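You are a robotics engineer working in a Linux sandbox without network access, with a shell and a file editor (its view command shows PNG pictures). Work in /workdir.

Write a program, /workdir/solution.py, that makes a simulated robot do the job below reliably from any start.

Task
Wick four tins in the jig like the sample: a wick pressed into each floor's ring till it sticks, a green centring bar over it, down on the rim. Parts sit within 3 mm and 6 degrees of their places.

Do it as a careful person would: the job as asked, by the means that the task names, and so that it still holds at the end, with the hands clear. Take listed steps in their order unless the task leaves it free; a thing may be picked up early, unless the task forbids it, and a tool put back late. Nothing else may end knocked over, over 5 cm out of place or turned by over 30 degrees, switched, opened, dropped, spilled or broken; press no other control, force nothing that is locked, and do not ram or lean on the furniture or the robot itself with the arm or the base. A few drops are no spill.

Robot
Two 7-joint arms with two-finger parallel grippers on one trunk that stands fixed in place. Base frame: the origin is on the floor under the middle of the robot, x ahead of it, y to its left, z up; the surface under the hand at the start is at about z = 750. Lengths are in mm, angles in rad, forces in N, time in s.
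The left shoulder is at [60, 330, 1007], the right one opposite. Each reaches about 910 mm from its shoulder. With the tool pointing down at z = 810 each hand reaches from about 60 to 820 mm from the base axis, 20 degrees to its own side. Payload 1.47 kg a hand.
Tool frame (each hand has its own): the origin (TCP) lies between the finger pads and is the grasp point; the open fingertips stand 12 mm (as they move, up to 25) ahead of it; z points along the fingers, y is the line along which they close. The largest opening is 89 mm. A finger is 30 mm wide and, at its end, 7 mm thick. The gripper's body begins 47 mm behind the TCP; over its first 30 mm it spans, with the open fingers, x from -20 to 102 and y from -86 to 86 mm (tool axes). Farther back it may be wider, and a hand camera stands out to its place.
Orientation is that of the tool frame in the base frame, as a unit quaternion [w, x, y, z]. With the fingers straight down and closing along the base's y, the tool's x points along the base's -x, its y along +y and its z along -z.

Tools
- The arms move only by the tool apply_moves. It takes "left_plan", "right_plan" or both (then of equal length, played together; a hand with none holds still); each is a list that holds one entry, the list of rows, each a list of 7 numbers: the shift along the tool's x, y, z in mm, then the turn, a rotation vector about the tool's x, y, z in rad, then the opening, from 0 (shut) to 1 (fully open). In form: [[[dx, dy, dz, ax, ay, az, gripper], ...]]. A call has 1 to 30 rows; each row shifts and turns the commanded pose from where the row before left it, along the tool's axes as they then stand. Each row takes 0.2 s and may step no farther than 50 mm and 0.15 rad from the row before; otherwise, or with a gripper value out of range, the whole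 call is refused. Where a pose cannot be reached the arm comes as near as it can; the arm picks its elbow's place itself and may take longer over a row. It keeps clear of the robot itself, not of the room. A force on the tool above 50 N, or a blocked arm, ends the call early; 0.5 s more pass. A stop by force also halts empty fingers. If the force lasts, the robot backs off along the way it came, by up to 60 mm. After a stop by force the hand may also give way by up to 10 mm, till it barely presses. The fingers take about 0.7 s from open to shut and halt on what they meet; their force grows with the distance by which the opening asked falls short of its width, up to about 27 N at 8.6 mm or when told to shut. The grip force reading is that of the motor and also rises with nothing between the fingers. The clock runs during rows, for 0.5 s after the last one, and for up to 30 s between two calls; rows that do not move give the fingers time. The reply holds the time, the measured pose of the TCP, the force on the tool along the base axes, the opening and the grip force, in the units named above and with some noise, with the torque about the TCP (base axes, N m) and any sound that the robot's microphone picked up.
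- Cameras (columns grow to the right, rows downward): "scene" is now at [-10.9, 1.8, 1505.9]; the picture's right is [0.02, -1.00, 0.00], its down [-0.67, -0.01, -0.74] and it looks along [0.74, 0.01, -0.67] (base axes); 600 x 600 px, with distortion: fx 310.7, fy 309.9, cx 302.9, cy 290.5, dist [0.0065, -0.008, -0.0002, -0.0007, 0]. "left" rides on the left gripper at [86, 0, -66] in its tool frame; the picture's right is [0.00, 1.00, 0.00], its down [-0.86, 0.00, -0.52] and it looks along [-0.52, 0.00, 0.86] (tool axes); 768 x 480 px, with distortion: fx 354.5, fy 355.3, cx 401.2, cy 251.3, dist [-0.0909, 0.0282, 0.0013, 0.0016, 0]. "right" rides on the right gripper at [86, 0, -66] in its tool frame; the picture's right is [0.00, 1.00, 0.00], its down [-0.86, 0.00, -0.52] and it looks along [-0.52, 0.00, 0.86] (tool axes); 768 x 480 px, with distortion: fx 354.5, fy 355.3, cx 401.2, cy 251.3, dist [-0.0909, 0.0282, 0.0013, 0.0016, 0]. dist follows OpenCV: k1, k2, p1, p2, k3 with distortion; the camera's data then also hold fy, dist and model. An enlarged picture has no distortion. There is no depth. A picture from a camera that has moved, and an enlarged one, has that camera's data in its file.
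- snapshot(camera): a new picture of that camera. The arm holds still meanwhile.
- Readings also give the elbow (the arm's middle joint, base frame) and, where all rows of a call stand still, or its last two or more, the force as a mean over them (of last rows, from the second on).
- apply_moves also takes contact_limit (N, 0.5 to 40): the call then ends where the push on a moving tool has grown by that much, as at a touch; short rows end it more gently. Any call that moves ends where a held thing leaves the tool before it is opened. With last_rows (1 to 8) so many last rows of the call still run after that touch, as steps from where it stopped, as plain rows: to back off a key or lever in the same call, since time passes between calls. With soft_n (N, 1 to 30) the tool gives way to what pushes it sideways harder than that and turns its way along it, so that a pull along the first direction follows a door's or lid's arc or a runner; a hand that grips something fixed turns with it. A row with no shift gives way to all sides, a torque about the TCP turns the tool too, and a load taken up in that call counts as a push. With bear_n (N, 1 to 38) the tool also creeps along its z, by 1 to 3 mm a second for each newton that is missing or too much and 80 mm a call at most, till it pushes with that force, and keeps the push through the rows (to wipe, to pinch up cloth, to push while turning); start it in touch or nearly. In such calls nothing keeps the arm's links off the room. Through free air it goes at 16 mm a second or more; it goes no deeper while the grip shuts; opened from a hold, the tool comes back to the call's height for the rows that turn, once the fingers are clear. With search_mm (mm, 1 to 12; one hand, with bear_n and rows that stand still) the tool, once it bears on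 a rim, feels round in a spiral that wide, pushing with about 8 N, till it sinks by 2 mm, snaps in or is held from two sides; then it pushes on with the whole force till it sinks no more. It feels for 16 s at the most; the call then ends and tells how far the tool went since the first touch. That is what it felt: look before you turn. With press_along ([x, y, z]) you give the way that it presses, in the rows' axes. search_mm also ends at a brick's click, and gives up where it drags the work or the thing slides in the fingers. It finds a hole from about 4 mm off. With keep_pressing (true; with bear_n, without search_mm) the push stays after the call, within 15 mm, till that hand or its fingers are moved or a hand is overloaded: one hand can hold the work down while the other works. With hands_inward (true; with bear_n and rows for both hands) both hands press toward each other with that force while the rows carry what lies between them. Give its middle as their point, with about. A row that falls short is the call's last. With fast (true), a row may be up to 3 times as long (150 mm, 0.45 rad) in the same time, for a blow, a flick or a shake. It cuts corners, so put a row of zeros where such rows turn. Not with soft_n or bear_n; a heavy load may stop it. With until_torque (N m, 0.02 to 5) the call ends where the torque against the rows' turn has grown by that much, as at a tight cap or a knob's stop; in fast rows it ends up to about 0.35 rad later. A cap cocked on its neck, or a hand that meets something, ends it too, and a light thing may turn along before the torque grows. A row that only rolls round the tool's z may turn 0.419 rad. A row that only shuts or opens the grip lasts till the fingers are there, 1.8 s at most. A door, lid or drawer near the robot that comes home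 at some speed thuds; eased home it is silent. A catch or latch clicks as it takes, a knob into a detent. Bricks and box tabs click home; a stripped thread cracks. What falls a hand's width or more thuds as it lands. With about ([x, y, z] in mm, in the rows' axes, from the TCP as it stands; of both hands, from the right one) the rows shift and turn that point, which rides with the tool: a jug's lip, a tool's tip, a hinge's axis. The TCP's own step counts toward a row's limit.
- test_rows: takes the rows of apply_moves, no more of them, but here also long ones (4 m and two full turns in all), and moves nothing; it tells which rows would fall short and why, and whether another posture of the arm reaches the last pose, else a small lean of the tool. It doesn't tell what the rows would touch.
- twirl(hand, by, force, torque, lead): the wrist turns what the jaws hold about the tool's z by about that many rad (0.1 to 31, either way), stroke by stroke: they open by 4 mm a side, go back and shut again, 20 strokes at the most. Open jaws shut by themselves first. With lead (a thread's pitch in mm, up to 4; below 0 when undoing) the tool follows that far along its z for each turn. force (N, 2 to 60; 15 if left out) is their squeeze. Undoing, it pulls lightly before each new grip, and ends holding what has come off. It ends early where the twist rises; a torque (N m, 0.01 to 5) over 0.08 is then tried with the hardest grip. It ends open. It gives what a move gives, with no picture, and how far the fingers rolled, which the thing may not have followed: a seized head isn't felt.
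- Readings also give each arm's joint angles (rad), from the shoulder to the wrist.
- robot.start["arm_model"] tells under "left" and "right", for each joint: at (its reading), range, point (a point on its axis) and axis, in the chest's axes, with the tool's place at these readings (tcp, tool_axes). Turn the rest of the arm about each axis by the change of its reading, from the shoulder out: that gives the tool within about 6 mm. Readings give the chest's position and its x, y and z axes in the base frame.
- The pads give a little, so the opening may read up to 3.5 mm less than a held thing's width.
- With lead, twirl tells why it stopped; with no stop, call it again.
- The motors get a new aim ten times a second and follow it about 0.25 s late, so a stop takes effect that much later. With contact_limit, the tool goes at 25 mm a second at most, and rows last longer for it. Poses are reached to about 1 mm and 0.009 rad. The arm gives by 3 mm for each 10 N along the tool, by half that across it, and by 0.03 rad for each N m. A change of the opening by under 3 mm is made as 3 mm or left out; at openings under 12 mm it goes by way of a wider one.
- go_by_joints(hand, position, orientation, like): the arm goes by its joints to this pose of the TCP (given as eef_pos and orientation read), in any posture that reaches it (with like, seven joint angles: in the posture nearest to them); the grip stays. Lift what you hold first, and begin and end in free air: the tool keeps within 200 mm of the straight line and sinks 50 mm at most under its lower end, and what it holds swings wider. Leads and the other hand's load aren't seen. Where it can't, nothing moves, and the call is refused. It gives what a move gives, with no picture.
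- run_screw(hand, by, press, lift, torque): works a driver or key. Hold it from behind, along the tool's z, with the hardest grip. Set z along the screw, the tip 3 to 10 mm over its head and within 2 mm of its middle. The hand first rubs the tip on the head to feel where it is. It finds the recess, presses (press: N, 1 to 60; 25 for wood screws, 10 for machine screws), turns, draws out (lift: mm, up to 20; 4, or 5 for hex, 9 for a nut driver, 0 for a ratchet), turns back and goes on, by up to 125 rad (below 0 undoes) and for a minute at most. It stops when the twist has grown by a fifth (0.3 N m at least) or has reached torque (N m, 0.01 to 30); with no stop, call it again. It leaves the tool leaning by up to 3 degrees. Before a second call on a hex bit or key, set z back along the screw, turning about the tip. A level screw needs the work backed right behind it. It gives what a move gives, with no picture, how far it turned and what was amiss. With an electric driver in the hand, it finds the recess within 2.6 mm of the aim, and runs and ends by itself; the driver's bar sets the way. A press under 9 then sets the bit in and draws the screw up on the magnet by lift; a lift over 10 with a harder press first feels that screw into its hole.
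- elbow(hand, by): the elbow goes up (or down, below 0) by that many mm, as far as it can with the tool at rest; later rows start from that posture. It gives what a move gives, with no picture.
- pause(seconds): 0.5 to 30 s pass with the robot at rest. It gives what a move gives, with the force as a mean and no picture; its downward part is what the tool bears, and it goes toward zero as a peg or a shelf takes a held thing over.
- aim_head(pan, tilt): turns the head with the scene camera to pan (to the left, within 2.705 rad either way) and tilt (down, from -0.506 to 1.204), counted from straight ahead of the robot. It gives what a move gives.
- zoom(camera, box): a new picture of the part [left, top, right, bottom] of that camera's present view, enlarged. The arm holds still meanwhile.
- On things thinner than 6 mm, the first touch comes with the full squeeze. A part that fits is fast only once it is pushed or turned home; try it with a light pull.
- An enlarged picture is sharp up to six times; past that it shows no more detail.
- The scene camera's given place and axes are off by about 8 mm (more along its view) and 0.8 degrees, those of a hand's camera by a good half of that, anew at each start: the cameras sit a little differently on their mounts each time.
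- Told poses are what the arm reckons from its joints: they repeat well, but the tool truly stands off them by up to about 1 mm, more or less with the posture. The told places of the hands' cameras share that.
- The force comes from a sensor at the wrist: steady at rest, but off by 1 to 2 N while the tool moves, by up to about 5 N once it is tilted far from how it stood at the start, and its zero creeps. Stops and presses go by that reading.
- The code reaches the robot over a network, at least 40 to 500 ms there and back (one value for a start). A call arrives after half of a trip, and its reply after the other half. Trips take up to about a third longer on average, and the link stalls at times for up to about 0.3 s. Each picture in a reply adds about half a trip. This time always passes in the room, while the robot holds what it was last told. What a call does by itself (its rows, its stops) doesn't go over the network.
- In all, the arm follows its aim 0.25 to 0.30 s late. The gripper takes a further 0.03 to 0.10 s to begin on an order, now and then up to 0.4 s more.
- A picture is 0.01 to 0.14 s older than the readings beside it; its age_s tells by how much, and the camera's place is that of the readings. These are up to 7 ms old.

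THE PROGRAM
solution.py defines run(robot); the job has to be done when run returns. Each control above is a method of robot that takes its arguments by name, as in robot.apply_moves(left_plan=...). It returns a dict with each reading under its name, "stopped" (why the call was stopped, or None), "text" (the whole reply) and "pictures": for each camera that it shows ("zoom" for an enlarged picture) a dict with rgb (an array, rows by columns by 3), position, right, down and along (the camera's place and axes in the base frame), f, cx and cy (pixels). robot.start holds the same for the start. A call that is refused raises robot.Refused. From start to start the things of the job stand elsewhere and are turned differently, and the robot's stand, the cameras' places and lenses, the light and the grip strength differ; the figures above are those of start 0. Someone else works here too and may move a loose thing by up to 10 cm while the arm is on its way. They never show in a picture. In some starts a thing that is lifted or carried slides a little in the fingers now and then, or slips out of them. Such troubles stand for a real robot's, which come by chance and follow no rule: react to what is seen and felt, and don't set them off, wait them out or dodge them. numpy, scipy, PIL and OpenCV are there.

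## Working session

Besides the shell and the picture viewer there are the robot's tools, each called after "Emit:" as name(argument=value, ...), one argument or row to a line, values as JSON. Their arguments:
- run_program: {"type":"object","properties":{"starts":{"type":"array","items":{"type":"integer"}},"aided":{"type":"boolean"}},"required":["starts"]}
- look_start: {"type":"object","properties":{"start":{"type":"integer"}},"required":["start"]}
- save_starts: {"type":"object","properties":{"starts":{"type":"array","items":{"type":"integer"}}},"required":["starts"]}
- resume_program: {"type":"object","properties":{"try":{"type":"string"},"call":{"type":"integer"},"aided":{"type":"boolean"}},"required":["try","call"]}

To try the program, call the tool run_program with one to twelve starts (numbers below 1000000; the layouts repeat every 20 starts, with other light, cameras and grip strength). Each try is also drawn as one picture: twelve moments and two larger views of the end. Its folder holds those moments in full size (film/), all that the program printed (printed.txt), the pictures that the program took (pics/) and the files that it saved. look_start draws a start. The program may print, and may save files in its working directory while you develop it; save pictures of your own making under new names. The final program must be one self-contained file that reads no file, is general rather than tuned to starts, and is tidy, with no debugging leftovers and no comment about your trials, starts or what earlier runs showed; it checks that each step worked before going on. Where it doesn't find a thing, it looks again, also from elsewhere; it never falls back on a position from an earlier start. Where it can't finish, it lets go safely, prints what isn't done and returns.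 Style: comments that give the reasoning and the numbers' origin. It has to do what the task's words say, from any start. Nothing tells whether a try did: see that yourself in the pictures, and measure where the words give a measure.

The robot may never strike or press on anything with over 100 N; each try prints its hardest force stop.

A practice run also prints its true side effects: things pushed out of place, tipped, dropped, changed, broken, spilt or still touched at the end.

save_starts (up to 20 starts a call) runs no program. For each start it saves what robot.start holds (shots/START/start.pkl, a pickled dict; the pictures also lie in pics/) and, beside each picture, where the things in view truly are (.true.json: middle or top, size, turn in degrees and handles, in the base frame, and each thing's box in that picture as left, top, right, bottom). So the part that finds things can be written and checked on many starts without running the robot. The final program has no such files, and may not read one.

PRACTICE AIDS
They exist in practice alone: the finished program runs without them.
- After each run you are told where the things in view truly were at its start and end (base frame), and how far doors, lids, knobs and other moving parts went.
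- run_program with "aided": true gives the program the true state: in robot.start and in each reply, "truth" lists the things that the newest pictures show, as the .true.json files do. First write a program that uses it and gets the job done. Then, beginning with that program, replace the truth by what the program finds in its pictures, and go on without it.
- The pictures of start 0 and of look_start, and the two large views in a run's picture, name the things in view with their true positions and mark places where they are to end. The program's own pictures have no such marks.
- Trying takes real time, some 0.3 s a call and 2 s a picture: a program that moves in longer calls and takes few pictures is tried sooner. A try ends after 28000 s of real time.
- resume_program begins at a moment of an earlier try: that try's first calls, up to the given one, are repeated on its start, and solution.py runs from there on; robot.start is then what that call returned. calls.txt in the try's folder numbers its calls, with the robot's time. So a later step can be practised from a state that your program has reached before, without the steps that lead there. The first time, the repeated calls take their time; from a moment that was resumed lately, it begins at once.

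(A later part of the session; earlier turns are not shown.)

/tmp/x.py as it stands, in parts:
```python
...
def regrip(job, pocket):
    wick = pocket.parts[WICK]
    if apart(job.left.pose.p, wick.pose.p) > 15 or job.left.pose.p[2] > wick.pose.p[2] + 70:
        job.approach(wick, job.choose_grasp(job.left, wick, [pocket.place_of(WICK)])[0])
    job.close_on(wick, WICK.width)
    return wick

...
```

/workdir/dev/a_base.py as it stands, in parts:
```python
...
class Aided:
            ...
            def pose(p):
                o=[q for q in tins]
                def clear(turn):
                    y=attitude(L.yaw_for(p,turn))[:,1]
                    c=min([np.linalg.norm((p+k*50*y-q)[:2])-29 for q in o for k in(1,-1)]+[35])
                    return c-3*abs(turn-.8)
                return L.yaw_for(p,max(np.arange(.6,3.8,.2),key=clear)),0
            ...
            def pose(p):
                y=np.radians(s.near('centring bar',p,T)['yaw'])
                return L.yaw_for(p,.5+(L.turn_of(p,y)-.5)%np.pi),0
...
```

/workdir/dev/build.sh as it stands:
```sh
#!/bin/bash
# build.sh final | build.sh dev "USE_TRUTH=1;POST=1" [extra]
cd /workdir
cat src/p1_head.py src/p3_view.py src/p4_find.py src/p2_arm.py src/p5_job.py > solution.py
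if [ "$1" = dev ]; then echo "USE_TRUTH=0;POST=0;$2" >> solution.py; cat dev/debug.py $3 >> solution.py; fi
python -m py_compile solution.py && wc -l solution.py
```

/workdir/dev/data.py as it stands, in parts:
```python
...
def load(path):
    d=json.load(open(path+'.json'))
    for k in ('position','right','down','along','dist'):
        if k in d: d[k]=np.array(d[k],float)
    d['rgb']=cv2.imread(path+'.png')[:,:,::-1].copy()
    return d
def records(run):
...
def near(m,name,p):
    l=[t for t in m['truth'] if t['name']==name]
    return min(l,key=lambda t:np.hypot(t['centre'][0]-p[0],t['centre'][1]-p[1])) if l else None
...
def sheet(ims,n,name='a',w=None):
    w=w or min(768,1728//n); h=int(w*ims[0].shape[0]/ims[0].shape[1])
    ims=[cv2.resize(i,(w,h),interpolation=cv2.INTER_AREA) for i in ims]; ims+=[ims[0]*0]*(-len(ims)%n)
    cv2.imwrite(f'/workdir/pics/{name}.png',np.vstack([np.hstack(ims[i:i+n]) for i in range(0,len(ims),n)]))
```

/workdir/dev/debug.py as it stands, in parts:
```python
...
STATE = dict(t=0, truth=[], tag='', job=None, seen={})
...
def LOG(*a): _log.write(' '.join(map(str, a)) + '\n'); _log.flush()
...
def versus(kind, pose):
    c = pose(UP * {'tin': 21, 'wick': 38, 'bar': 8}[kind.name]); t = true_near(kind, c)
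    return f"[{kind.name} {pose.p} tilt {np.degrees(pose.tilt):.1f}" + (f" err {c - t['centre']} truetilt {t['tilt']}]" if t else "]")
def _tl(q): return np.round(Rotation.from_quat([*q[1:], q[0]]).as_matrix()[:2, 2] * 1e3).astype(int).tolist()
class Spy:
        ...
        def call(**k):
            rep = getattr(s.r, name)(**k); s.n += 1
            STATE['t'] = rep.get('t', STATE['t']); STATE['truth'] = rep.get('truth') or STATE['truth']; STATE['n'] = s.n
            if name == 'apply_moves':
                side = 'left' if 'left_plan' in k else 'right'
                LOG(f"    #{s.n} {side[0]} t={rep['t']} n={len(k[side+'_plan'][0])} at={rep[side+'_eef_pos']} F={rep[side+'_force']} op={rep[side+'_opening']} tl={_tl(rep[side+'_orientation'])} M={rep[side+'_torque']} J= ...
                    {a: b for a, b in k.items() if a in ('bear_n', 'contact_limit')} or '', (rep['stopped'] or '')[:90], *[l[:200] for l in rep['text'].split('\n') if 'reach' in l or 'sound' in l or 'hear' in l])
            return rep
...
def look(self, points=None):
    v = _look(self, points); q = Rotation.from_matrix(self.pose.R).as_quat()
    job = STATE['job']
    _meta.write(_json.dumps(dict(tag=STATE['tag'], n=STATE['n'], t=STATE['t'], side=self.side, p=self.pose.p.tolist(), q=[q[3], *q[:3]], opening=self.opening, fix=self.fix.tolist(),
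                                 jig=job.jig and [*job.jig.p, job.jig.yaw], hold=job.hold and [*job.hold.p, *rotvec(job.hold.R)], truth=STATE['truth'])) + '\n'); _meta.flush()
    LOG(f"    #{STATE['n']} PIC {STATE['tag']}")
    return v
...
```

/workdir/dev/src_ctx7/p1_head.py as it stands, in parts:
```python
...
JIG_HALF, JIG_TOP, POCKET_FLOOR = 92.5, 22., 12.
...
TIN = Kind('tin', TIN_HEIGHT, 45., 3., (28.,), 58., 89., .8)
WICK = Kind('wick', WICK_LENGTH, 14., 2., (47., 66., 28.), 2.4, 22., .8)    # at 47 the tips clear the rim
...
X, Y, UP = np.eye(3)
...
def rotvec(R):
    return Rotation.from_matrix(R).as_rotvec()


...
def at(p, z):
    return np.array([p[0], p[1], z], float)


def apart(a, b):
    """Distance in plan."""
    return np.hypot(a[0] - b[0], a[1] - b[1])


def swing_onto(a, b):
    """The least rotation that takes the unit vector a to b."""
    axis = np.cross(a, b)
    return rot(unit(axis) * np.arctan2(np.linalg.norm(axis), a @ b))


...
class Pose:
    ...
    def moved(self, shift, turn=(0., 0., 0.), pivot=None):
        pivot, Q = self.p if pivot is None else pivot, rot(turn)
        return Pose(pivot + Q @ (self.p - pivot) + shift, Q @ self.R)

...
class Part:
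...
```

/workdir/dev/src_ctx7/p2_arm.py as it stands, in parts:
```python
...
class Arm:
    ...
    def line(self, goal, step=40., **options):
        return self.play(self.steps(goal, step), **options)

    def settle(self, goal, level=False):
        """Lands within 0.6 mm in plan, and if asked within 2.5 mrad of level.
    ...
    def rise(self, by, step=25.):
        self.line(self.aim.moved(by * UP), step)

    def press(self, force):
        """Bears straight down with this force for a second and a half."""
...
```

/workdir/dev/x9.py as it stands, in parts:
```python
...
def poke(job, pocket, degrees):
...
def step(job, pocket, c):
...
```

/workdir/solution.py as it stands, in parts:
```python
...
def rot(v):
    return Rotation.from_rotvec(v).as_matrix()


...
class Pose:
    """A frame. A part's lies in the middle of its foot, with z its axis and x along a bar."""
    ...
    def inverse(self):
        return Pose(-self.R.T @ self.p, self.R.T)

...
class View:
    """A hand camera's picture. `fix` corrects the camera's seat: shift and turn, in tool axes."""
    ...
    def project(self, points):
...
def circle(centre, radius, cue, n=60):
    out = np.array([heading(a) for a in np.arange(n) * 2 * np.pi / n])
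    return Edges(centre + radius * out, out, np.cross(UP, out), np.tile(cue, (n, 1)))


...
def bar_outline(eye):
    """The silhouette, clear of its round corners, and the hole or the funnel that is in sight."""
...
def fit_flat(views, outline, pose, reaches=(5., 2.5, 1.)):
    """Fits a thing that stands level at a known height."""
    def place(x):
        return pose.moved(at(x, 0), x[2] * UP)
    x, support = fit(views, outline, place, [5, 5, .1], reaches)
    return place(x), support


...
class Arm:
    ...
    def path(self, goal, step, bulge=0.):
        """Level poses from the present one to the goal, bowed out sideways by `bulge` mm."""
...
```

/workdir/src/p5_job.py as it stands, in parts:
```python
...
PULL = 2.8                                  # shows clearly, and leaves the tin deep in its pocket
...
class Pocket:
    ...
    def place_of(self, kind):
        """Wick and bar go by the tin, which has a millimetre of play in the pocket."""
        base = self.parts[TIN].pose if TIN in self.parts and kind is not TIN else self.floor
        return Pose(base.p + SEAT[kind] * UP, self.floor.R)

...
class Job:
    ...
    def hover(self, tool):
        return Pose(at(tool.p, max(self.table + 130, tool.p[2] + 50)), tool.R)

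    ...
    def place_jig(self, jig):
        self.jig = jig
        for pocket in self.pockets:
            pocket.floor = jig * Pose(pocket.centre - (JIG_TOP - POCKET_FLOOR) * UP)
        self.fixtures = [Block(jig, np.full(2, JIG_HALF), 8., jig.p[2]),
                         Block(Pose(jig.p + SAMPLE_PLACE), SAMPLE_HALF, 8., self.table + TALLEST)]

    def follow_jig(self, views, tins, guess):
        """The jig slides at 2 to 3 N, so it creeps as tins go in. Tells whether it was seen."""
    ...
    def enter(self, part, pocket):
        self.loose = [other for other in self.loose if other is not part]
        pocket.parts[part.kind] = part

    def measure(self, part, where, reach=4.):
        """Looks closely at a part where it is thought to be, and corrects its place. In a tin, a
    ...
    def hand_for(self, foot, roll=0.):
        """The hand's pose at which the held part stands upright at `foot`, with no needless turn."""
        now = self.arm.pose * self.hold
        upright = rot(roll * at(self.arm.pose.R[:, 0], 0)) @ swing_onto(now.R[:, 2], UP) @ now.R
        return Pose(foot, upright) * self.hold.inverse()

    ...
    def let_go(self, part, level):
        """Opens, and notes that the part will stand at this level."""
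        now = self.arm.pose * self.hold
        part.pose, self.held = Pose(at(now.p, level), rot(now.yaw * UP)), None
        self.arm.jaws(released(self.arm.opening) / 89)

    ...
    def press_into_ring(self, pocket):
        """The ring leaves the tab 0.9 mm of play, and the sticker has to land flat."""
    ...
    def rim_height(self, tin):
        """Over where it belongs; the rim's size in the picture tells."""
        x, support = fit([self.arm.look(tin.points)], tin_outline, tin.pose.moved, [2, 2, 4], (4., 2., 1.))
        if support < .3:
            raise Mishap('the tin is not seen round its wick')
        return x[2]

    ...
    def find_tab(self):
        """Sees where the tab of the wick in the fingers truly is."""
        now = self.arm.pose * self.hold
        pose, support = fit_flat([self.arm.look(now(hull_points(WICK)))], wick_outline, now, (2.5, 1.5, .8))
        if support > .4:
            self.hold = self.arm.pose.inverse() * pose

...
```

```bash
cd /workdir; grep -E "^(thread|check_hold.*bar|measure bar in|set_bar)" runs/048_start3/log.txt | sed -E 's/\([0-9.]+s\)://; s/\[bar.*\] x=/x=/' | awk '/^thread/{sub(/thread +/,""); sub(/False /,""); printf "%s ", $0; next} {print}' | cut -c1-330 | sed -n 4,16p
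cat > /tmp/v.py <<'E'
import sys; sys.path.insert(0,'/workdir/dev'); sys.path.insert(0,'/workdir')
from data import *
import solution as S
ims=[]
for run in ('048_start3','048_start9'):
  rs=[r for r in records(run) if r['tag'].startswith('measure bar in its')]
  for r in rs[:4]:
    v=S.View(load(r['file']),S.Pose(r['p'],r['R']),r['opening'],np.array(r['fix'])); print(r['n'],end=' ')
    t=near(r,'centring bar',r['p']+60*r['R'][:,2]); b=S.Pose(np.array(t['centre'])-[0,0,8],S.rot(np.radians(t['yaw'])*S.UP)); b.p[2]=r['jig'][2]-10+36
    b,s=S.fit_flat([v],S.bar_outline,b,(4.,2.5,1.5,1.)); c=v.project(b(16*S.UP)).astype(int)
    im=load(r['file'])['rgb'][:,:,::-1].copy(); k=3
    im=cv2.resize(im,None,fx=k,fy=k,interpolation=cv2.INTER_CUBIC)
    for u in v.project(b(S.bar_outline(b.inverse()(v.origin)).points)): cv2.circle(im,tuple(((u+.5)*k-.5).round().astype(int)),1,(0,0,255),-1)
    ims.append(im[(c[1]-70)*k:(c[1]+70)*k,(c[0]-70)*k:(c[0]+70)*k])
sheet(ims,4,w=420)
E
cd /tmp && python v.py
```

```text
check_hold  x=[ 0.75 -0.3   0.  ] sup=0.95
[-0.  -0.3] z 57.8 [ 0.1 -0.2] z 53.2 [0. 0.] z 47.1 [ 0.2 -0.3] z 43.4 [-0.3  0.1] z 32.7 [-0.3  0.3] z 21.4 [ 0.2 -0.3] z 9.3 [-1.5  0. ] z -0.1 measure bar in its place  x=[-0.05 -0.26  0.01] sup=0.61
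set_bar  FINAL hole-stick [-1.7, -0.6] hole-tin [0.1, -0.0] stick moved [0.3, 0.2] sup 0.8 1.0 0.9
check_hold  x=[ 1.02  0.33 -0.  ] sup=0.73
[-0.1 -0. ] z 58.7 [-0.1 -0. ] z 53.0 [0.1 0. ] z 47.7 [0.2 0.1] z 43.2 [0.  0.2] z 32.6 [ 0.3 -0. ] z 20.8 [ 0.1 -0.4] z 8.6 [ 0.3 -0.7] z -0.2 measure bar in its place  x=[ 0.15 -1.13 -0.  ] sup=0.78
set_bar  FINAL hole-stick [0.5, -0.9] hole-tin [0.9, -1.3] stick moved [0.4, -0.4] sup 0.8 1.0 0.9
check_hold  x=[ 0.97 -0.07 -0.  ] sup=0.96
[ 0.2 -0.1] z 57.7 [0.2 0.3] z 52.8 [0.1 0.4] z 47.7 [0.2 0.3] z 42.8 [ 0.3 -0. ] z 32.4 [ 0.3 -0. ] z 21.0 [0.3 0.1] z 9.0 True [ 0.3 -0.3] z 6.2 [-0.1 -0.2] z 9.7 True [ 0.1 -0.6] z 5.8 [-0.3  0.1] z 9.6 True [-0.2 -0.1] z 6.0 [-0.3  0.2] z 9.8 True [ 0.2 -0.3] z 6.0 [-0.2  0. ] z 9.6 True [ 0.1 -0.6] z 6.1 [-0.2 -0.1] z 9.6 c
[-0.2  0.3] z 57.9 [-0.1  0.6] z 53.5 [-0.1 -0.3] z 47.5 [-0.1 -0.3] z 43.0 [0.3 0.2] z 33.7 [ 0.2 -0.1] z 20.5 [-0.3 -0.6] z 9.0 [-0.5 -0.6] z 0.1 measure bar in its place  x=[ 0.47 -0.44  0.  ] sup=0.48
set_bar  FINAL hole-stick [-0.1, -0.9] hole-tin [0.1, -0.3] stick moved [-0.2, 0.2] sup 0.8 1.0 0.9
check_hold  x=[ 1.52 -0.72  0.  ] sup=0.78
[0.6 0.3] z 57.5 [-0.1  0.4] z 52.1 [0.2 0. ] z 47.9 [0.2 0.1] z 43.5 [ 0. -0.] z 32.8 [ 0. -0.] z 21.0 [ 0.1 -0.6] z 9.6 True [0.5 0.2] z -0.3 measure bar in its place  x=[0.96 0.87 0.01] sup=0.62
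set_bar  FINAL hole-stick [0.8, -1.3] hole-tin [0.8, -0.7] stick moved [-1.1, 0.0] sup 0.8 1.0 0.9
350 381 413 930 614 645 676 709 
```

View /workdir/pics/a.png

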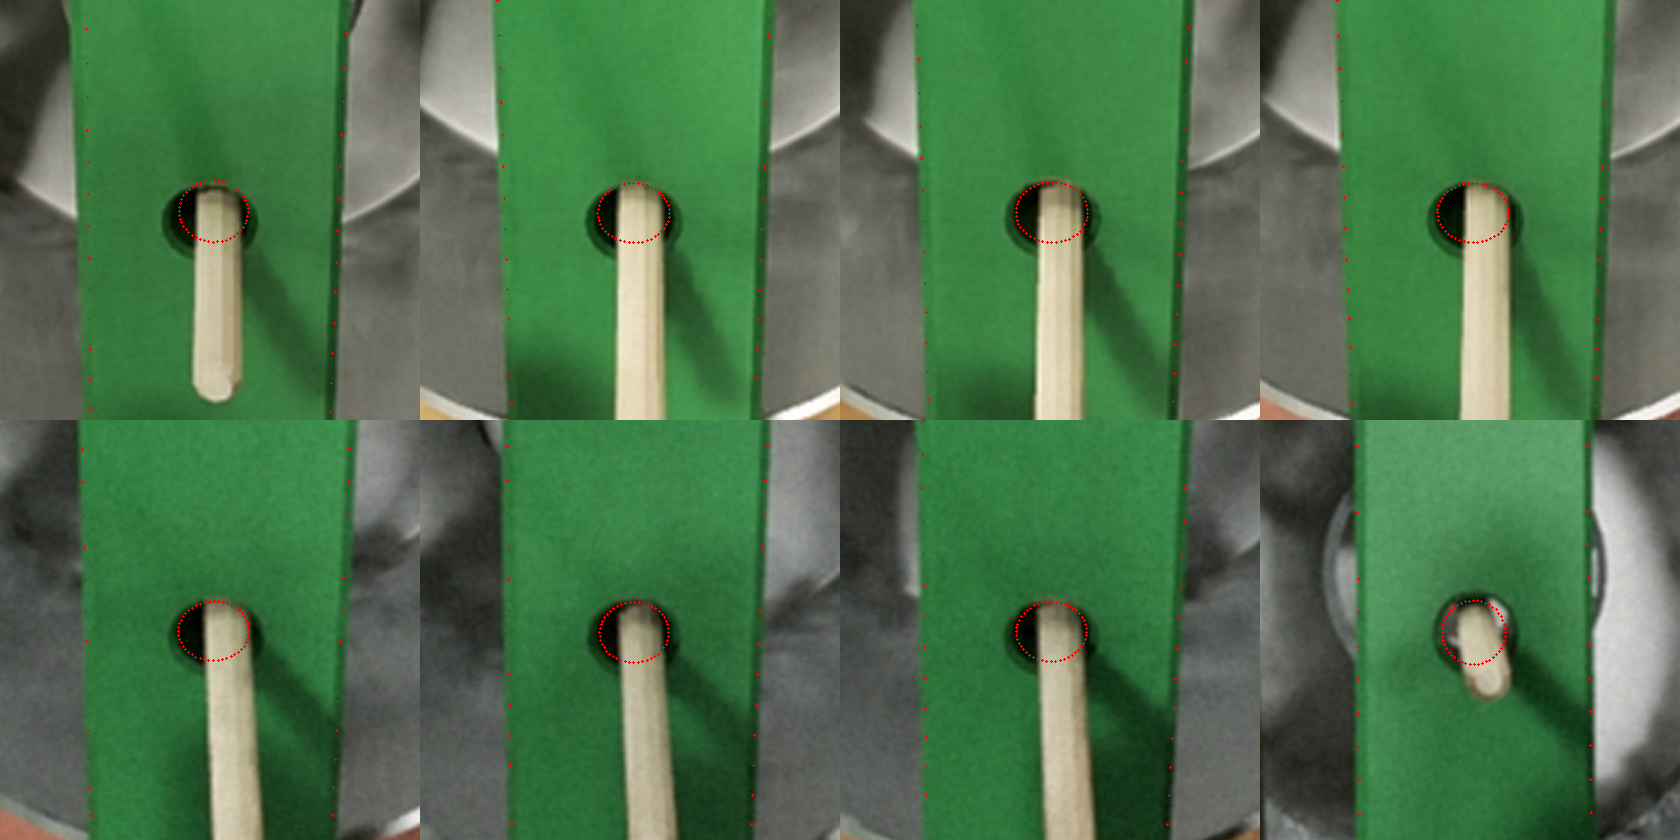

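```bash
cd /workdir; cat > dev/resume.py <<'E'
"""python dev/resume.py RUN N > header: state of the last picture at or before call N"""
import json,sys
ms=[json.loads(l) for l in open(f'/workdir/runs/{sys.argv[1]}/meta.jsonl')]
m=[m for m in ms if m['n']<=int(sys.argv[2]) and m['side']=='left'][-1]; r=[m for m in ms if m['side']=='right'][-1]
print('META =',{k:m[k] for k in ('fix','jig','hold')}|{'rfix':r['fix']})
print('''
def resumed(robot):
    spy = Spy(robot); spy.start = dict(robot.start)
    spy.start['pictures'] = {s: robot.snapshot(camera=s)['pictures'][s] for s in ('right', 'left')}
    job = Job(spy); STATE['job'] = job; job.arm = job.left
    job.left.fix, job.right.fix = np.array(META['fix']), np.array(META['rfix'])
    job.table = META['jig'][2] - JIG_TOP; job.place_jig(Pose(META['jig'][:3], rot(META['jig'][3] * UP)))
    job.hold = Pose(META['hold'][:3], rot(META['hold'][3:])); job.left.grip = 0.
    for k in job.pockets: k.parts[TIN] = Part(TIN, k.floor)
    return job, min(job.pockets, key=lambda k: apart(k.floor.p, job.left.pose.p))
''')
E
python dev/resume.py 048_start3 208 > /tmp/x.py; cat dev/x9.py >> /tmp/x.py; cat >> /tmp/x.py <<'E'

def run(robot):
    job, pocket = resumed(robot); arm = job.left
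    wick = job.held = Part(WICK, arm.pose * job.hold)
    job.let_go(wick, pocket.place_of(WICK).p[2]); job.enter(wick, pocket)
    arm.line(job.hover(arm.aim), 20.); job.measure(pocket.parts[TIN], 'x')
    notes = ''
    for c in 'TurTurTu':
        LOG('STEP', c); notes += ' ' + c + step(job, pocket, c)
        if notes[-1] == 'x': break
    print(notes)
E
dev/build.sh dev "" /tmp/x.py; sed -n 207,209p runs/048_start3/calls.txt; grep -A14 "^take_stock" runs/048_start3/log.txt | sed -n 16,30p | grep -E "seated|^     +\[tin" | cut -c1-330 | sed -E 's/tilt [0-9.]+ err//g; s/truetilt//g'
```

```text
1708 solution.py
207 298.8 s apply_moves
208 301.0 s apply_moves
209 301.1 s zoom
  seated [tin [582.2 231.7 761.5]  [-1.8  1.7 -0.5]  0] 0.83 [wick [581.7 231.7 764.5]  [-1.3  1.7 -0.5]  0] 0.67
         [tin [489.3 216.3 761.5]  [-1.7  1.3 -0.5]  0] 0.70
         [tin [599.2 138.6 761.5]  [-0.8  1.6 -0.5]  0] 0.58 [wick [598.8 138.1 764.5]  [-1.2  2.1 -0.5]  0] 0.53 [bar [598.9 138.7 797.5]  [-1.1  1.7 -0.5]  0] 0.65
         [tin [505.8 122.  761.5]  [-1.2  2.  -0.5]  0] 0.67 [wick [506.8 121.7 764.5]  [-0.2  0.7 -0.5]  0] 0.74 [bar [507.4 121.5 797.5]  [-0.6  1.5 -0.5]  0] 0.74
```

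Emit:
resume_program(
  try="048_start3",
  call=208,
  aided=true,
)

```text
start 3: the program ran to its end; ended at 420 s after 129 calls; force stops 0; side effects: none; picture: runs/050_start3/film.png
truly, at the start (base frame, mm): wicking jig middle [547.0, 176.0, 761.0], turned -171.0 degrees; candle tin middle [445.0, 450.0, 771.0], turned 117.0 degrees; tabbed wick middle [641.0, -16.0, 796.0], turned -101.0 degrees; centring bar middle [491.0, -153.0, 758.0], turned 164.0 degrees; candle tin middle [542.0, 371.0, 771.0], turned 81.0 degrees; tabbed wick middle [634.0, -54.0, 796.0], turned -101.0 degrees; centring bar middle [498.0, 8.0, 758.0], turned -31.0 degrees; candle tin middle [642.0, 371.0, 771.0], turned -83.0 degrees; tabbed wick middle [626.0, -91.0, 796.0], turned -101.0 degrees; centring bar middle [531.0, -80.0, 758.0], turned 127.0 degrees; candle tin middle [472.0, 561.0, 771.0], turned -47.0 degrees; tabbed wick middle [619.0, -128.0, 796.0], turned -101.0 degrees; centring bar middle [448.0, -79.0, 758.0], turned -85.0 degrees; wick plate middle [627.0, -72.0, 754.0], turned -101.0 degrees
truly, at the end (base frame, mm): wicking jig middle [544.0, 177.0, 761.0], turned -170.0 degrees; candle tin middle [489.0, 215.0, 783.0], turned 82.0 degrees; tabbed wick middle [583.0, 232.0, 803.0], turned -118.0 degrees; centring bar middle [491.0, -153.0, 758.0], turned 164.0 degrees; candle tin middle [582.0, 232.0, 783.0], turned 73.0 degrees; tabbed wick middle [633.0, -54.0, 796.0], turned -101.0 degrees; centring bar middle [498.0, 8.0, 758.0], turned -31.0 degrees; candle tin middle [600.0, 138.0, 783.0], turned -38.0 degrees; tabbed wick middle [626.0, -91.0, 796.0], turned -101.0 degrees; centring bar middle [531.0, -80.0,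 758.0], turned 127.0 degrees; candle tin middle [506.0, 121.0, 783.0], turned -97.0 degrees; tabbed wick middle [619.0, -128.0, 796.0], turned -101.0 degrees; centring bar middle [448.0, -79.0, 758.0], turned -85.0 degrees; sample board middle [777.0, 237.0, 793.0], turned -86.0 degrees; wick plate middle [627.0, -72.0, 754.0], turned -101.0 degrees; spray head middle [925.0, 256.0, 801.0], turned -50.0 degrees
truly, parts that move: spray button slides from 0 (shut) to 4 (open) mm: -0 at the start, -0 to -0 on the way, -0 at the end
 TS u- r2.6 TS u- r2.6 TS u+
```

```bash
cd /workdir; python dev/resume.py 048_start3 208 > /tmp/x.py; cat dev/x9.py >> /tmp/x.py; cat >> /tmp/x.py <<'E'

def run(robot):
    job, pocket = resumed(robot); arm = job.left
    wick = job.held = Part(WICK, arm.pose * job.hold); tin = pocket.parts[TIN]
    arm.rise(10, 4.)
    for n, (dx, dy) in enumerate([(0, 0), (0, 0), (.7, 0), (0, -.7), (0, .7), (-.7, 0), (0, 0), (0, 0), (0, 0), (0, 0)]):
        pocket.presses = 0; job.find_tab(); job.follow_jig([arm.look()], [k.parts[TIN] for k in job.pockets], job.jig)
        idle = np.array(arm.call('pause', seconds=1)['left_force'])
        job.press_into_ring(pocket); f = np.array(arm.call('pause', seconds=1)['left_force']) - idle
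        start, before = arm.pose.p, job.rim_height(tin)
        arm.line(Pose(start + [dx, dy, PULL], arm.aim.R))
        g = np.array(arm.call('pause', seconds=1)['left_force']) - idle
        up = job.rim_height(tin) - before
        print((dx, dy), 'tin off', (tin.pose.p - pocket.floor.p)[:2], 'F', f, 'moved', arm.pose.p - start, 'F', g, 'up %.1f' % up)
        if up > 1.4:
            arm.line(Pose(start, arm.aim.R)); arm.press(1.5); job.let_go(wick, pocket.place_of(WICK).p[2]); job.enter(wick, pocket); poke(job, pocket, 2); job.regrip(pocket); arm.rise(12, 4.)
        else: arm.rise(9, 4.)
E
dev/build.sh dev "" /tmp/x.py
```

```text
1714 solution.py
```

Emit:
resume_program(
  try="048_start3",
  call=208,
  aided=true,
)

```text
start 3: the program ran to its end; ended at 423 s after 135 calls; force stops 0; side effects: tin wick1 is still touched; picture: runs/051_start3/film.png
truly, at the start (base frame, mm): wicking jig middle [547.0, 176.0, 761.0], turned -171.0 degrees; candle tin middle [445.0, 450.0, 771.0], turned 117.0 degrees; tabbed wick middle [641.0, -16.0, 796.0], turned -101.0 degrees; centring bar middle [491.0, -153.0, 758.0], turned 164.0 degrees; candle tin middle [542.0, 371.0, 771.0], turned 81.0 degrees; tabbed wick middle [634.0, -54.0, 796.0], turned -101.0 degrees; centring bar middle [498.0, 8.0, 758.0], turned -31.0 degrees; candle tin middle [642.0, 371.0, 771.0], turned -83.0 degrees; tabbed wick middle [626.0, -91.0, 796.0], turned -101.0 degrees; centring bar middle [531.0, -80.0, 758.0], turned 127.0 degrees; candle tin middle [472.0, 561.0, 771.0], turned -47.0 degrees; tabbed wick middle [619.0, -128.0, 796.0], turned -101.0 degrees; centring bar middle [448.0, -79.0, 758.0], turned -85.0 degrees; wick plate middle [627.0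, -72.0, 754.0], turned -101.0 degrees
truly, at the end (base frame, mm): wicking jig middle [546.0, 175.0, 761.0], turned -171.0 degrees; candle tin middle [491.0, 215.0, 783.0], turned 82.0 degrees; tabbed wick middle [584.0, 231.0, 815.0], turned -121.0 degrees; centring bar middle [491.0, -153.0, 758.0], turned 164.0 degrees; candle tin middle [584.0, 230.0, 783.0], turned 71.0 degrees; tabbed wick middle [633.0, -54.0, 796.0], turned -101.0 degrees; centring bar middle [498.0, 8.0, 758.0], turned -31.0 degrees; candle tin middle [601.0, 137.0, 783.0], turned -39.0 degrees; tabbed wick middle [626.0, -91.0, 796.0], turned -101.0 degrees; centring bar middle [531.0, -80.0, 758.0], turned 127.0 degrees; candle tin middle [507.0, 121.0, 783.0], turned -98.0 degrees; tabbed wick middle [619.0, -128.0, 796.0], turned -101.0 degrees; centring bar middle [448.0, -79.0, 758.0], turned -85.0 degrees; sample board middle [777.0, 237.0, 793.0], turned -86.0 degrees; wick plate middle [627.0, -72.0, 754.0], turned -101.0 degrees; spray button middle [925.0, 256.0, 854.0], slid to -0.0 (shut 0.0, open 4.0)
truly, parts that move: spray button slides from 0 (shut) to 4 (open) mm: -0 at the start, -0 to -0 on the way, -0 at the end
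(0, 0) tin off [-0.   0.8] F [-0.3  0.   2.5] moved [-0.3 -0.2  2. ] F [-0.3  0.2 -0.3] up 0.2
(0, 0) tin off [-0.1  0.5] F [-0.5  0.2  2.7] moved [-0.3  0.1  2.9] F [-0.2  0.   0.1] up -0.1
(0.7, 0) tin off [-0.3  0.9] F [-0.7  0.5  3. ] moved [1.  0.4 3.1] F [-0.1  0.2  0.2] up -0.2
(0, -0.7) tin off [-0.3  0.9] F [-0.3  0.1  2.7] moved [-0.5 -1.1  2.1] F [0.  0.1 0. ] up -0.1
(0, 0.7) tin off [-0.3  0.8] F [0.4 0.3 3.1] moved [-0.6  1.   3. ] F [0.1 0.  0.4] up 0.2
(-0.7, 0) tin off [-0.2  0.9] F [ 0.6 -0.2  2.6] moved [-1.3  0.1  2. ] F [ 0.3 -0.3  0.1] up 0.1
(0, 0) tin off [-0.2  0.8] F [0.7 0.  2.6] moved [ 0.1 -0.1  2.3] F [ 0.2 -0.1  0. ] up 0.1
(0, 0) tin off [-0.2  0.9] F [-0.9  0.2  3. ] moved [-0.1 -0.1  2.7] F [-0.3  0.3  0.3] up 0.4
(0, 0) tin off [-0.3  0.9] F [-0.6  0.2  2.9] moved [-0.1  0.1  3. ] F [-0.1  0.1  0.2] up 0.2
(0, 0) tin off [-0.2  0.9] F [-0.8  0.1  2.9] moved [-0.2  0.1  2.2] F [0.  0.2 0.1] up -0.2
```

```bash
cd /workdir; python dev/resume.py 048_start3 208 > /tmp/x.py; cat dev/x9.py >> /tmp/x.py; cat >> /tmp/x.py <<'E'

def run(robot):
    job, pocket = resumed(robot); arm = job.left
    wick = job.held = Part(WICK, arm.pose * job.hold); tin = pocket.parts[TIN]
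    arm.rise(10, 4.); job.find_tab(); job.measure(tin, 'x'); place = pocket.place_of(WICK).p
    for n, (r, p) in enumerate([(8, 0), (-8, 0), (0, 8), (0, -8), (14, 0), (-14, 0), (22, 0), (-22, 0), (0, 0), (11, 0), (-11, 0), (5, 0), (-5, 0), (0, 16), (0, -16), (0, 0)]):
        goal = job.hand_for(place + 2 * UP); goal = goal.moved(0, (r * goal.R[:, 0] + p * goal.R[:, 1]) / 1e3, place)
        arm.settle(goal, level=True); arm.press(1.5); f = arm.force
        tl = arm.pose.R.T @ rotvec(swing_onto(UP, (arm.pose * job.hold).R[:, 2])) * 1e3
        start, before = arm.pose.p, job.rim_height(tin)
        arm.line(Pose(start + [0, 0, PULL], arm.aim.R))
        up = job.rim_height(tin) - before
        print((r, p), tl[:2], 'F', f, 'up %.1f' % up)
        if up > 1.4:
            arm.line(Pose(start, arm.aim.R)); job.let_go(wick, pocket.place_of(WICK).p[2]); job.enter(wick, pocket); poke(job, pocket, 2); job.regrip(pocket); arm.rise(10, 4.)
            job.find_tab(); job.measure(tin, 'x'); place = pocket.place_of(WICK).p
        else: arm.rise(3, 4.)
E
dev/build.sh dev "" /tmp/x.py
```

```text
1714 solution.py
```

Emit:
resume_program(
  try="048_start3",
  call=208,
  aided=true,
)

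```text
start 3: the program ran to its end; ended at 455 s after 174 calls; force stops 0; side effects: tin wick1 is still touched; picture: runs/052_start3/film.png
truly, at the start (base frame, mm): wicking jig middle [547.0, 176.0, 761.0], turned -171.0 degrees; candle tin middle [445.0, 450.0, 771.0], turned 117.0 degrees; tabbed wick middle [641.0, -16.0, 796.0], turned -101.0 degrees; centring bar middle [491.0, -153.0, 758.0], turned 164.0 degrees; candle tin middle [542.0, 371.0, 771.0], turned 81.0 degrees; tabbed wick middle [634.0, -54.0, 796.0], turned -101.0 degrees; centring bar middle [498.0, 8.0, 758.0], turned -31.0 degrees; candle tin middle [642.0, 371.0, 771.0], turned -83.0 degrees; tabbed wick middle [626.0, -91.0, 796.0], turned -101.0 degrees; centring bar middle [531.0, -80.0, 758.0], turned 127.0 degrees; candle tin middle [472.0, 561.0, 771.0], turned -47.0 degrees; tabbed wick middle [619.0, -128.0, 796.0], turned -101.0 degrees; centring bar middle [448.0, -79.0, 758.0], turned -85.0 degrees; wick plate middle [627.0, -72.0, 754.0], turned -101.0 degrees
truly, at the end (base frame, mm): wicking jig middle [546.0, 175.0, 761.0], turned -171.0 degrees; candle tin middle [491.0, 215.0, 783.0], turned 82.0 degrees; tabbed wick middle [584.0, 231.0, 809.0], turned -121.0 degrees; centring bar middle [491.0, -153.0, 758.0], turned 164.0 degrees; candle tin middle [584.0, 230.0, 783.0], turned 71.0 degrees; tabbed wick middle [633.0, -54.0, 796.0], turned -101.0 degrees; centring bar middle [498.0, 8.0, 758.0], turned -31.0 degrees; candle tin middle [601.0, 137.0, 783.0], turned -39.0 degrees; tabbed wick middle [626.0, -91.0, 796.0], turned -101.0 degrees; centring bar middle [531.0, -80.0, 758.0], turned 127.0 degrees; candle tin middle [507.0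, 121.0, 783.0], turned -98.0 degrees; tabbed wick middle [619.0, -128.0, 796.0], turned -101.0 degrees; centring bar middle [448.0, -79.0, 758.0], turned -85.0 degrees; sample board middle [777.0, 237.0, 793.0], turned -86.0 degrees; wick plate middle [627.0, -72.0, 754.0], turned -101.0 degrees; spray head middle [925.0, 256.0, 801.0], turned -50.0 degrees
truly, parts that move: spray button slides from 0 (shut) to 4 (open) mm: -0 at the start, -0 to -0 on the way, -0 at the end
(8, 0) [8.9 0.1] F [0.5, 0.2, 1.3] up 0.3
(-8, 0) [-9.4 -2.2] F [0.4, -0.2, 2.0] up 0.3
(0, 8) [-0.8  9.3] F [0.3, -0.6, 1.7] up -0.3
(0, -8) [ -2.3 -10.3] F [-0.1, 0.1, 3.0] up 0.4
(14, 0) [15.9 -1.6] F [0.3, -0.1, 2.2] up 0.3
(-14, 0) [-15.   -4.3] F [0.1, -0.2, 2.5] up 0.3
(22, 0) [17.8 -1. ] F [0.0, -0.2, 2.8] up 0.4
(-22, 0) [-20.2  -1.8] F [0.1, -0.1, 2.5] up -0.1
(0, 0) [ 0.7 -0.7] F [0.5, -0.5, 1.5] up -0.4
(11, 0) [12.1 -3. ] F [0.4, -0.2, 1.3] up 0.2
(-11, 0) [-11.3  -2.9] F [0.4, -0.3, 1.6] up -0.1
(5, 0) [-0.5 -3.3] F [0.0, -0.2, 2.6] up 0.3
(-5, 0) [-5.7 -0.9] F [0.5, -0.3, 3.0] up 0.2
(0, 16) [ 1.7 14.5] F [0.1, -0.2, 1.9] up 0.2
(0, -16) [  4.1 -16.5] F [0.2, -0.3, 3.2] up 1.8
(0, 0) [-1.9  0.7] F [-0.1, -0.2, 2.8] up 0.1
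```

```bash
cd /workdir; python dev/resume.py 048_start3 208 > /tmp/x.py; cat dev/x9.py >> /tmp/x.py; cat >> /tmp/x.py <<'E'

def run(robot):
    job, pocket = resumed(robot); arm = job.left
    wick = job.held = Part(WICK, arm.pose * job.hold); tin = pocket.parts[TIN]
    arm.rise(10, 4.); job.find_tab()
    def where():
        job.measure(tin, 'x'); job.follow_jig([arm.look()], [k.parts[TIN] for k in job.pockets], job.jig); return tin.pose.p - pocket.floor.p
    for want in [(0, 0), (0, -1.2), (1.2, 0), (0, 0), (0, 1.2), (0, 0)]:
        off = where(); place = pocket.place_of(WICK).p
        arm.settle(job.hand_for(place + 2 * UP), level=True); arm.press(1.5)
        d = at(want, 0) - at(off, 0); arm.line(arm.aim.moved(d + 6 * 0 * UP)); arm.press(1.5); arm.rise(10, 4.)
        out = f"{want} "
        for k in range(3):
            job.find_tab(); off = where(); place = pocket.place_of(WICK).p
            arm.settle(job.hand_for(place + 2 * UP), level=True); arm.press(1.5); f = arm.force
            start, before = arm.pose.p, job.rim_height(tin)
            arm.line(Pose(start + [0, 0, PULL], arm.aim.R))
            up = job.rim_height(tin) - before
            out += f"| {off[:2]} F{f[2]:.1f} up {up:.1f} "
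            if up > 1.4:
                arm.line(Pose(start, arm.aim.R)); job.let_go(wick, pocket.place_of(WICK).p[2]); job.enter(wick, pocket); poke(job, pocket, 2); job.regrip(pocket); arm.rise(10, 4.)
            else: arm.rise(7, 4.)
        print(out)
E
dev/build.sh dev "" /tmp/x.py
```

```text
1720 solution.py
```

Emit:
resume_program(
  try="048_start3",
  call=208,
  aided=true,
)

```text
start 3: the program crashed; ended at 562 s after 274 calls; force stops 0; side effects: tin wick1 is still touched; picture: runs/053_start3/film.png
truly, at the start (base frame, mm): wicking jig middle [547.0, 176.0, 761.0], turned -171.0 degrees; candle tin middle [445.0, 450.0, 771.0], turned 117.0 degrees; tabbed wick middle [641.0, -16.0, 796.0], turned -101.0 degrees; centring bar middle [491.0, -153.0, 758.0], turned 164.0 degrees; candle tin middle [542.0, 371.0, 771.0], turned 81.0 degrees; tabbed wick middle [634.0, -54.0, 796.0], turned -101.0 degrees; centring bar middle [498.0, 8.0, 758.0], turned -31.0 degrees; candle tin middle [642.0, 371.0, 771.0], turned -83.0 degrees; tabbed wick middle [626.0, -91.0, 796.0], turned -101.0 degrees; centring bar middle [531.0, -80.0, 758.0], turned 127.0 degrees; candle tin middle [472.0, 561.0, 771.0], turned -47.0 degrees; tabbed wick middle [619.0, -128.0, 796.0], turned -101.0 degrees; centring bar middle [448.0, -79.0, 758.0], turned -85.0 degrees; wick plate middle [627.0, -72.0, 754.0], turned -101.0 degrees
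truly, at the end (base frame, mm): wicking jig middle [546.0, 175.0, 761.0], turned -171.0 degrees; candle tin middle [491.0, 215.0, 783.0], turned 82.0 degrees; tabbed wick middle [584.0, 232.0, 813.0], turned -120.0 degrees; centring bar middle [491.0, -153.0, 758.0], turned 164.0 degrees; candle tin middle [585.0, 231.0, 793.0], turned 77.0 degrees; tabbed wick middle [633.0, -54.0, 796.0], turned -101.0 degrees; centring bar middle [498.0, 8.0, 758.0], turned -31.0 degrees; candle tin middle [601.0, 137.0, 783.0], turned -39.0 degrees; tabbed wick middle [626.0, -91.0, 796.0], turned -101.0 degrees; centring bar middle [531.0, -80.0, 758.0], turned 127.0 degrees; candle tin middle [507.0, 121.0, 783.0], turned -98.0 degrees; tabbed wick middle [619.0, -128.0, 796.0], turned -101.0 degrees; centring bar middle [448.0, -79.0, 758.0], turned -85.0 degrees; sample board middle [777.0, 237.0, 793.0], turned -86.0 degrees; wick plate middle [627.0, -72.0, 754.0], turned -101.0 degrees; spray head middle [925.0, 256.0, 801.0], turned -50.0 degrees
truly, parts that move: spray button slides from 0 (shut) to 4 (open) mm: -0 at the start, -0 to -0 on the way, -0 at the end
(0, 0) | [-0.2  0.7] F2.5 up 0.0 | [-0.1  0.7] F2.6 up -0.1 | [-0.2  0.6] F2.7 up 0.4 
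(0, -1.2) | [ 0.  -0.1] F2.8 up -0.0 | [-0.   0.2] F2.6 up 0.0 | [0.1 0.3] F2.6 up 0.2 
(1.2, 0) | [0.9 0.9] F2.6 up 2.7 | [0.3 1.7] F2.6 up 2.9 | [0.2 1.5] F2.6 up 0.2 
(0, 0) | [4.5 3.5] F2.4 up -0.1 | [0.8 1. ] F2.8 up 2.9 | [0.4 1.9] F2.7 up 3.8 
Traceback (most recent call last):
  File "solution.py", line 1711, in run
    job.find_tab(); off = where(); place = pocket.place_of(WICK).p
                          ~~~~~^^
  File "solution.py", line 1704, in where
    job.measure(tin, 'x'); job.follow_jig([arm.look()], [k.parts[TIN] for k in job.pockets], job.jig); return tin.pose.p - pocket.floor.p
    ~~~~~~~~~~~^^^^^^^^^^
  File "solution.py", line 1538, in g
    try: r = f(self, *a, **k)
             ~^^^^^^^^^^^^^^^
  File "solution.py", line 1162, in measure
    raise Mishap(f'the {part.kind.name} is not {where}')
<run_path>.Mishap: the tin is not x
```

```bash
cd /workdir; ls; ls dev src; wc -l src/*; cat dev/build.sh
```

```text
__pycache__
dev
pics
runs
shots
solution.py
src
start0
dev:
a_base.py
a_job.py
a_motion.py
b_vision.py
build.sh
data.py
debug.py
e1.py
e2.py
e3.py
e4.py
e5.py
h.py
layouts.py
lib0.py
resume.py
scans.py
sheet.py
src_ctx5
src_ctx7
t1.py
t10.py
t11.py
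t12.py
t13.py
t14.py
t15.py
t16.py
t2.py
t3.py
t4.py
t5.py
t6.py
t7.py
t7.sh
t8.py
t9.py
track.py
util.py
x1.py
x2.py
x3.py
x4.py
x5.py
x6.py
x7.py
x8.py
x9.py

src:
p1_head.py
p2_arm.py
p3_view.py
p4_find.py
p5_job.py
  161 src/p1_head.py
  220 src/p2_arm.py
  268 src/p3_view.py
  228 src/p4_find.py
  615 src/p5_job.py
 1492 total
#!/bin/bash
# build.sh final | build.sh dev "USE_TRUTH=1;POST=1" [extra]
cd /workdir
cat src/p1_head.py src/p3_view.py src/p4_find.py src/p2_arm.py src/p5_job.py > solution.py
if [ "$1" = dev ]; then echo "USE_TRUTH=0;POST=0;$2" >> solution.py; cat dev/debug.py $3 >> solution.py; fi
python -m py_compile solution.py && wc -l solution.py
```

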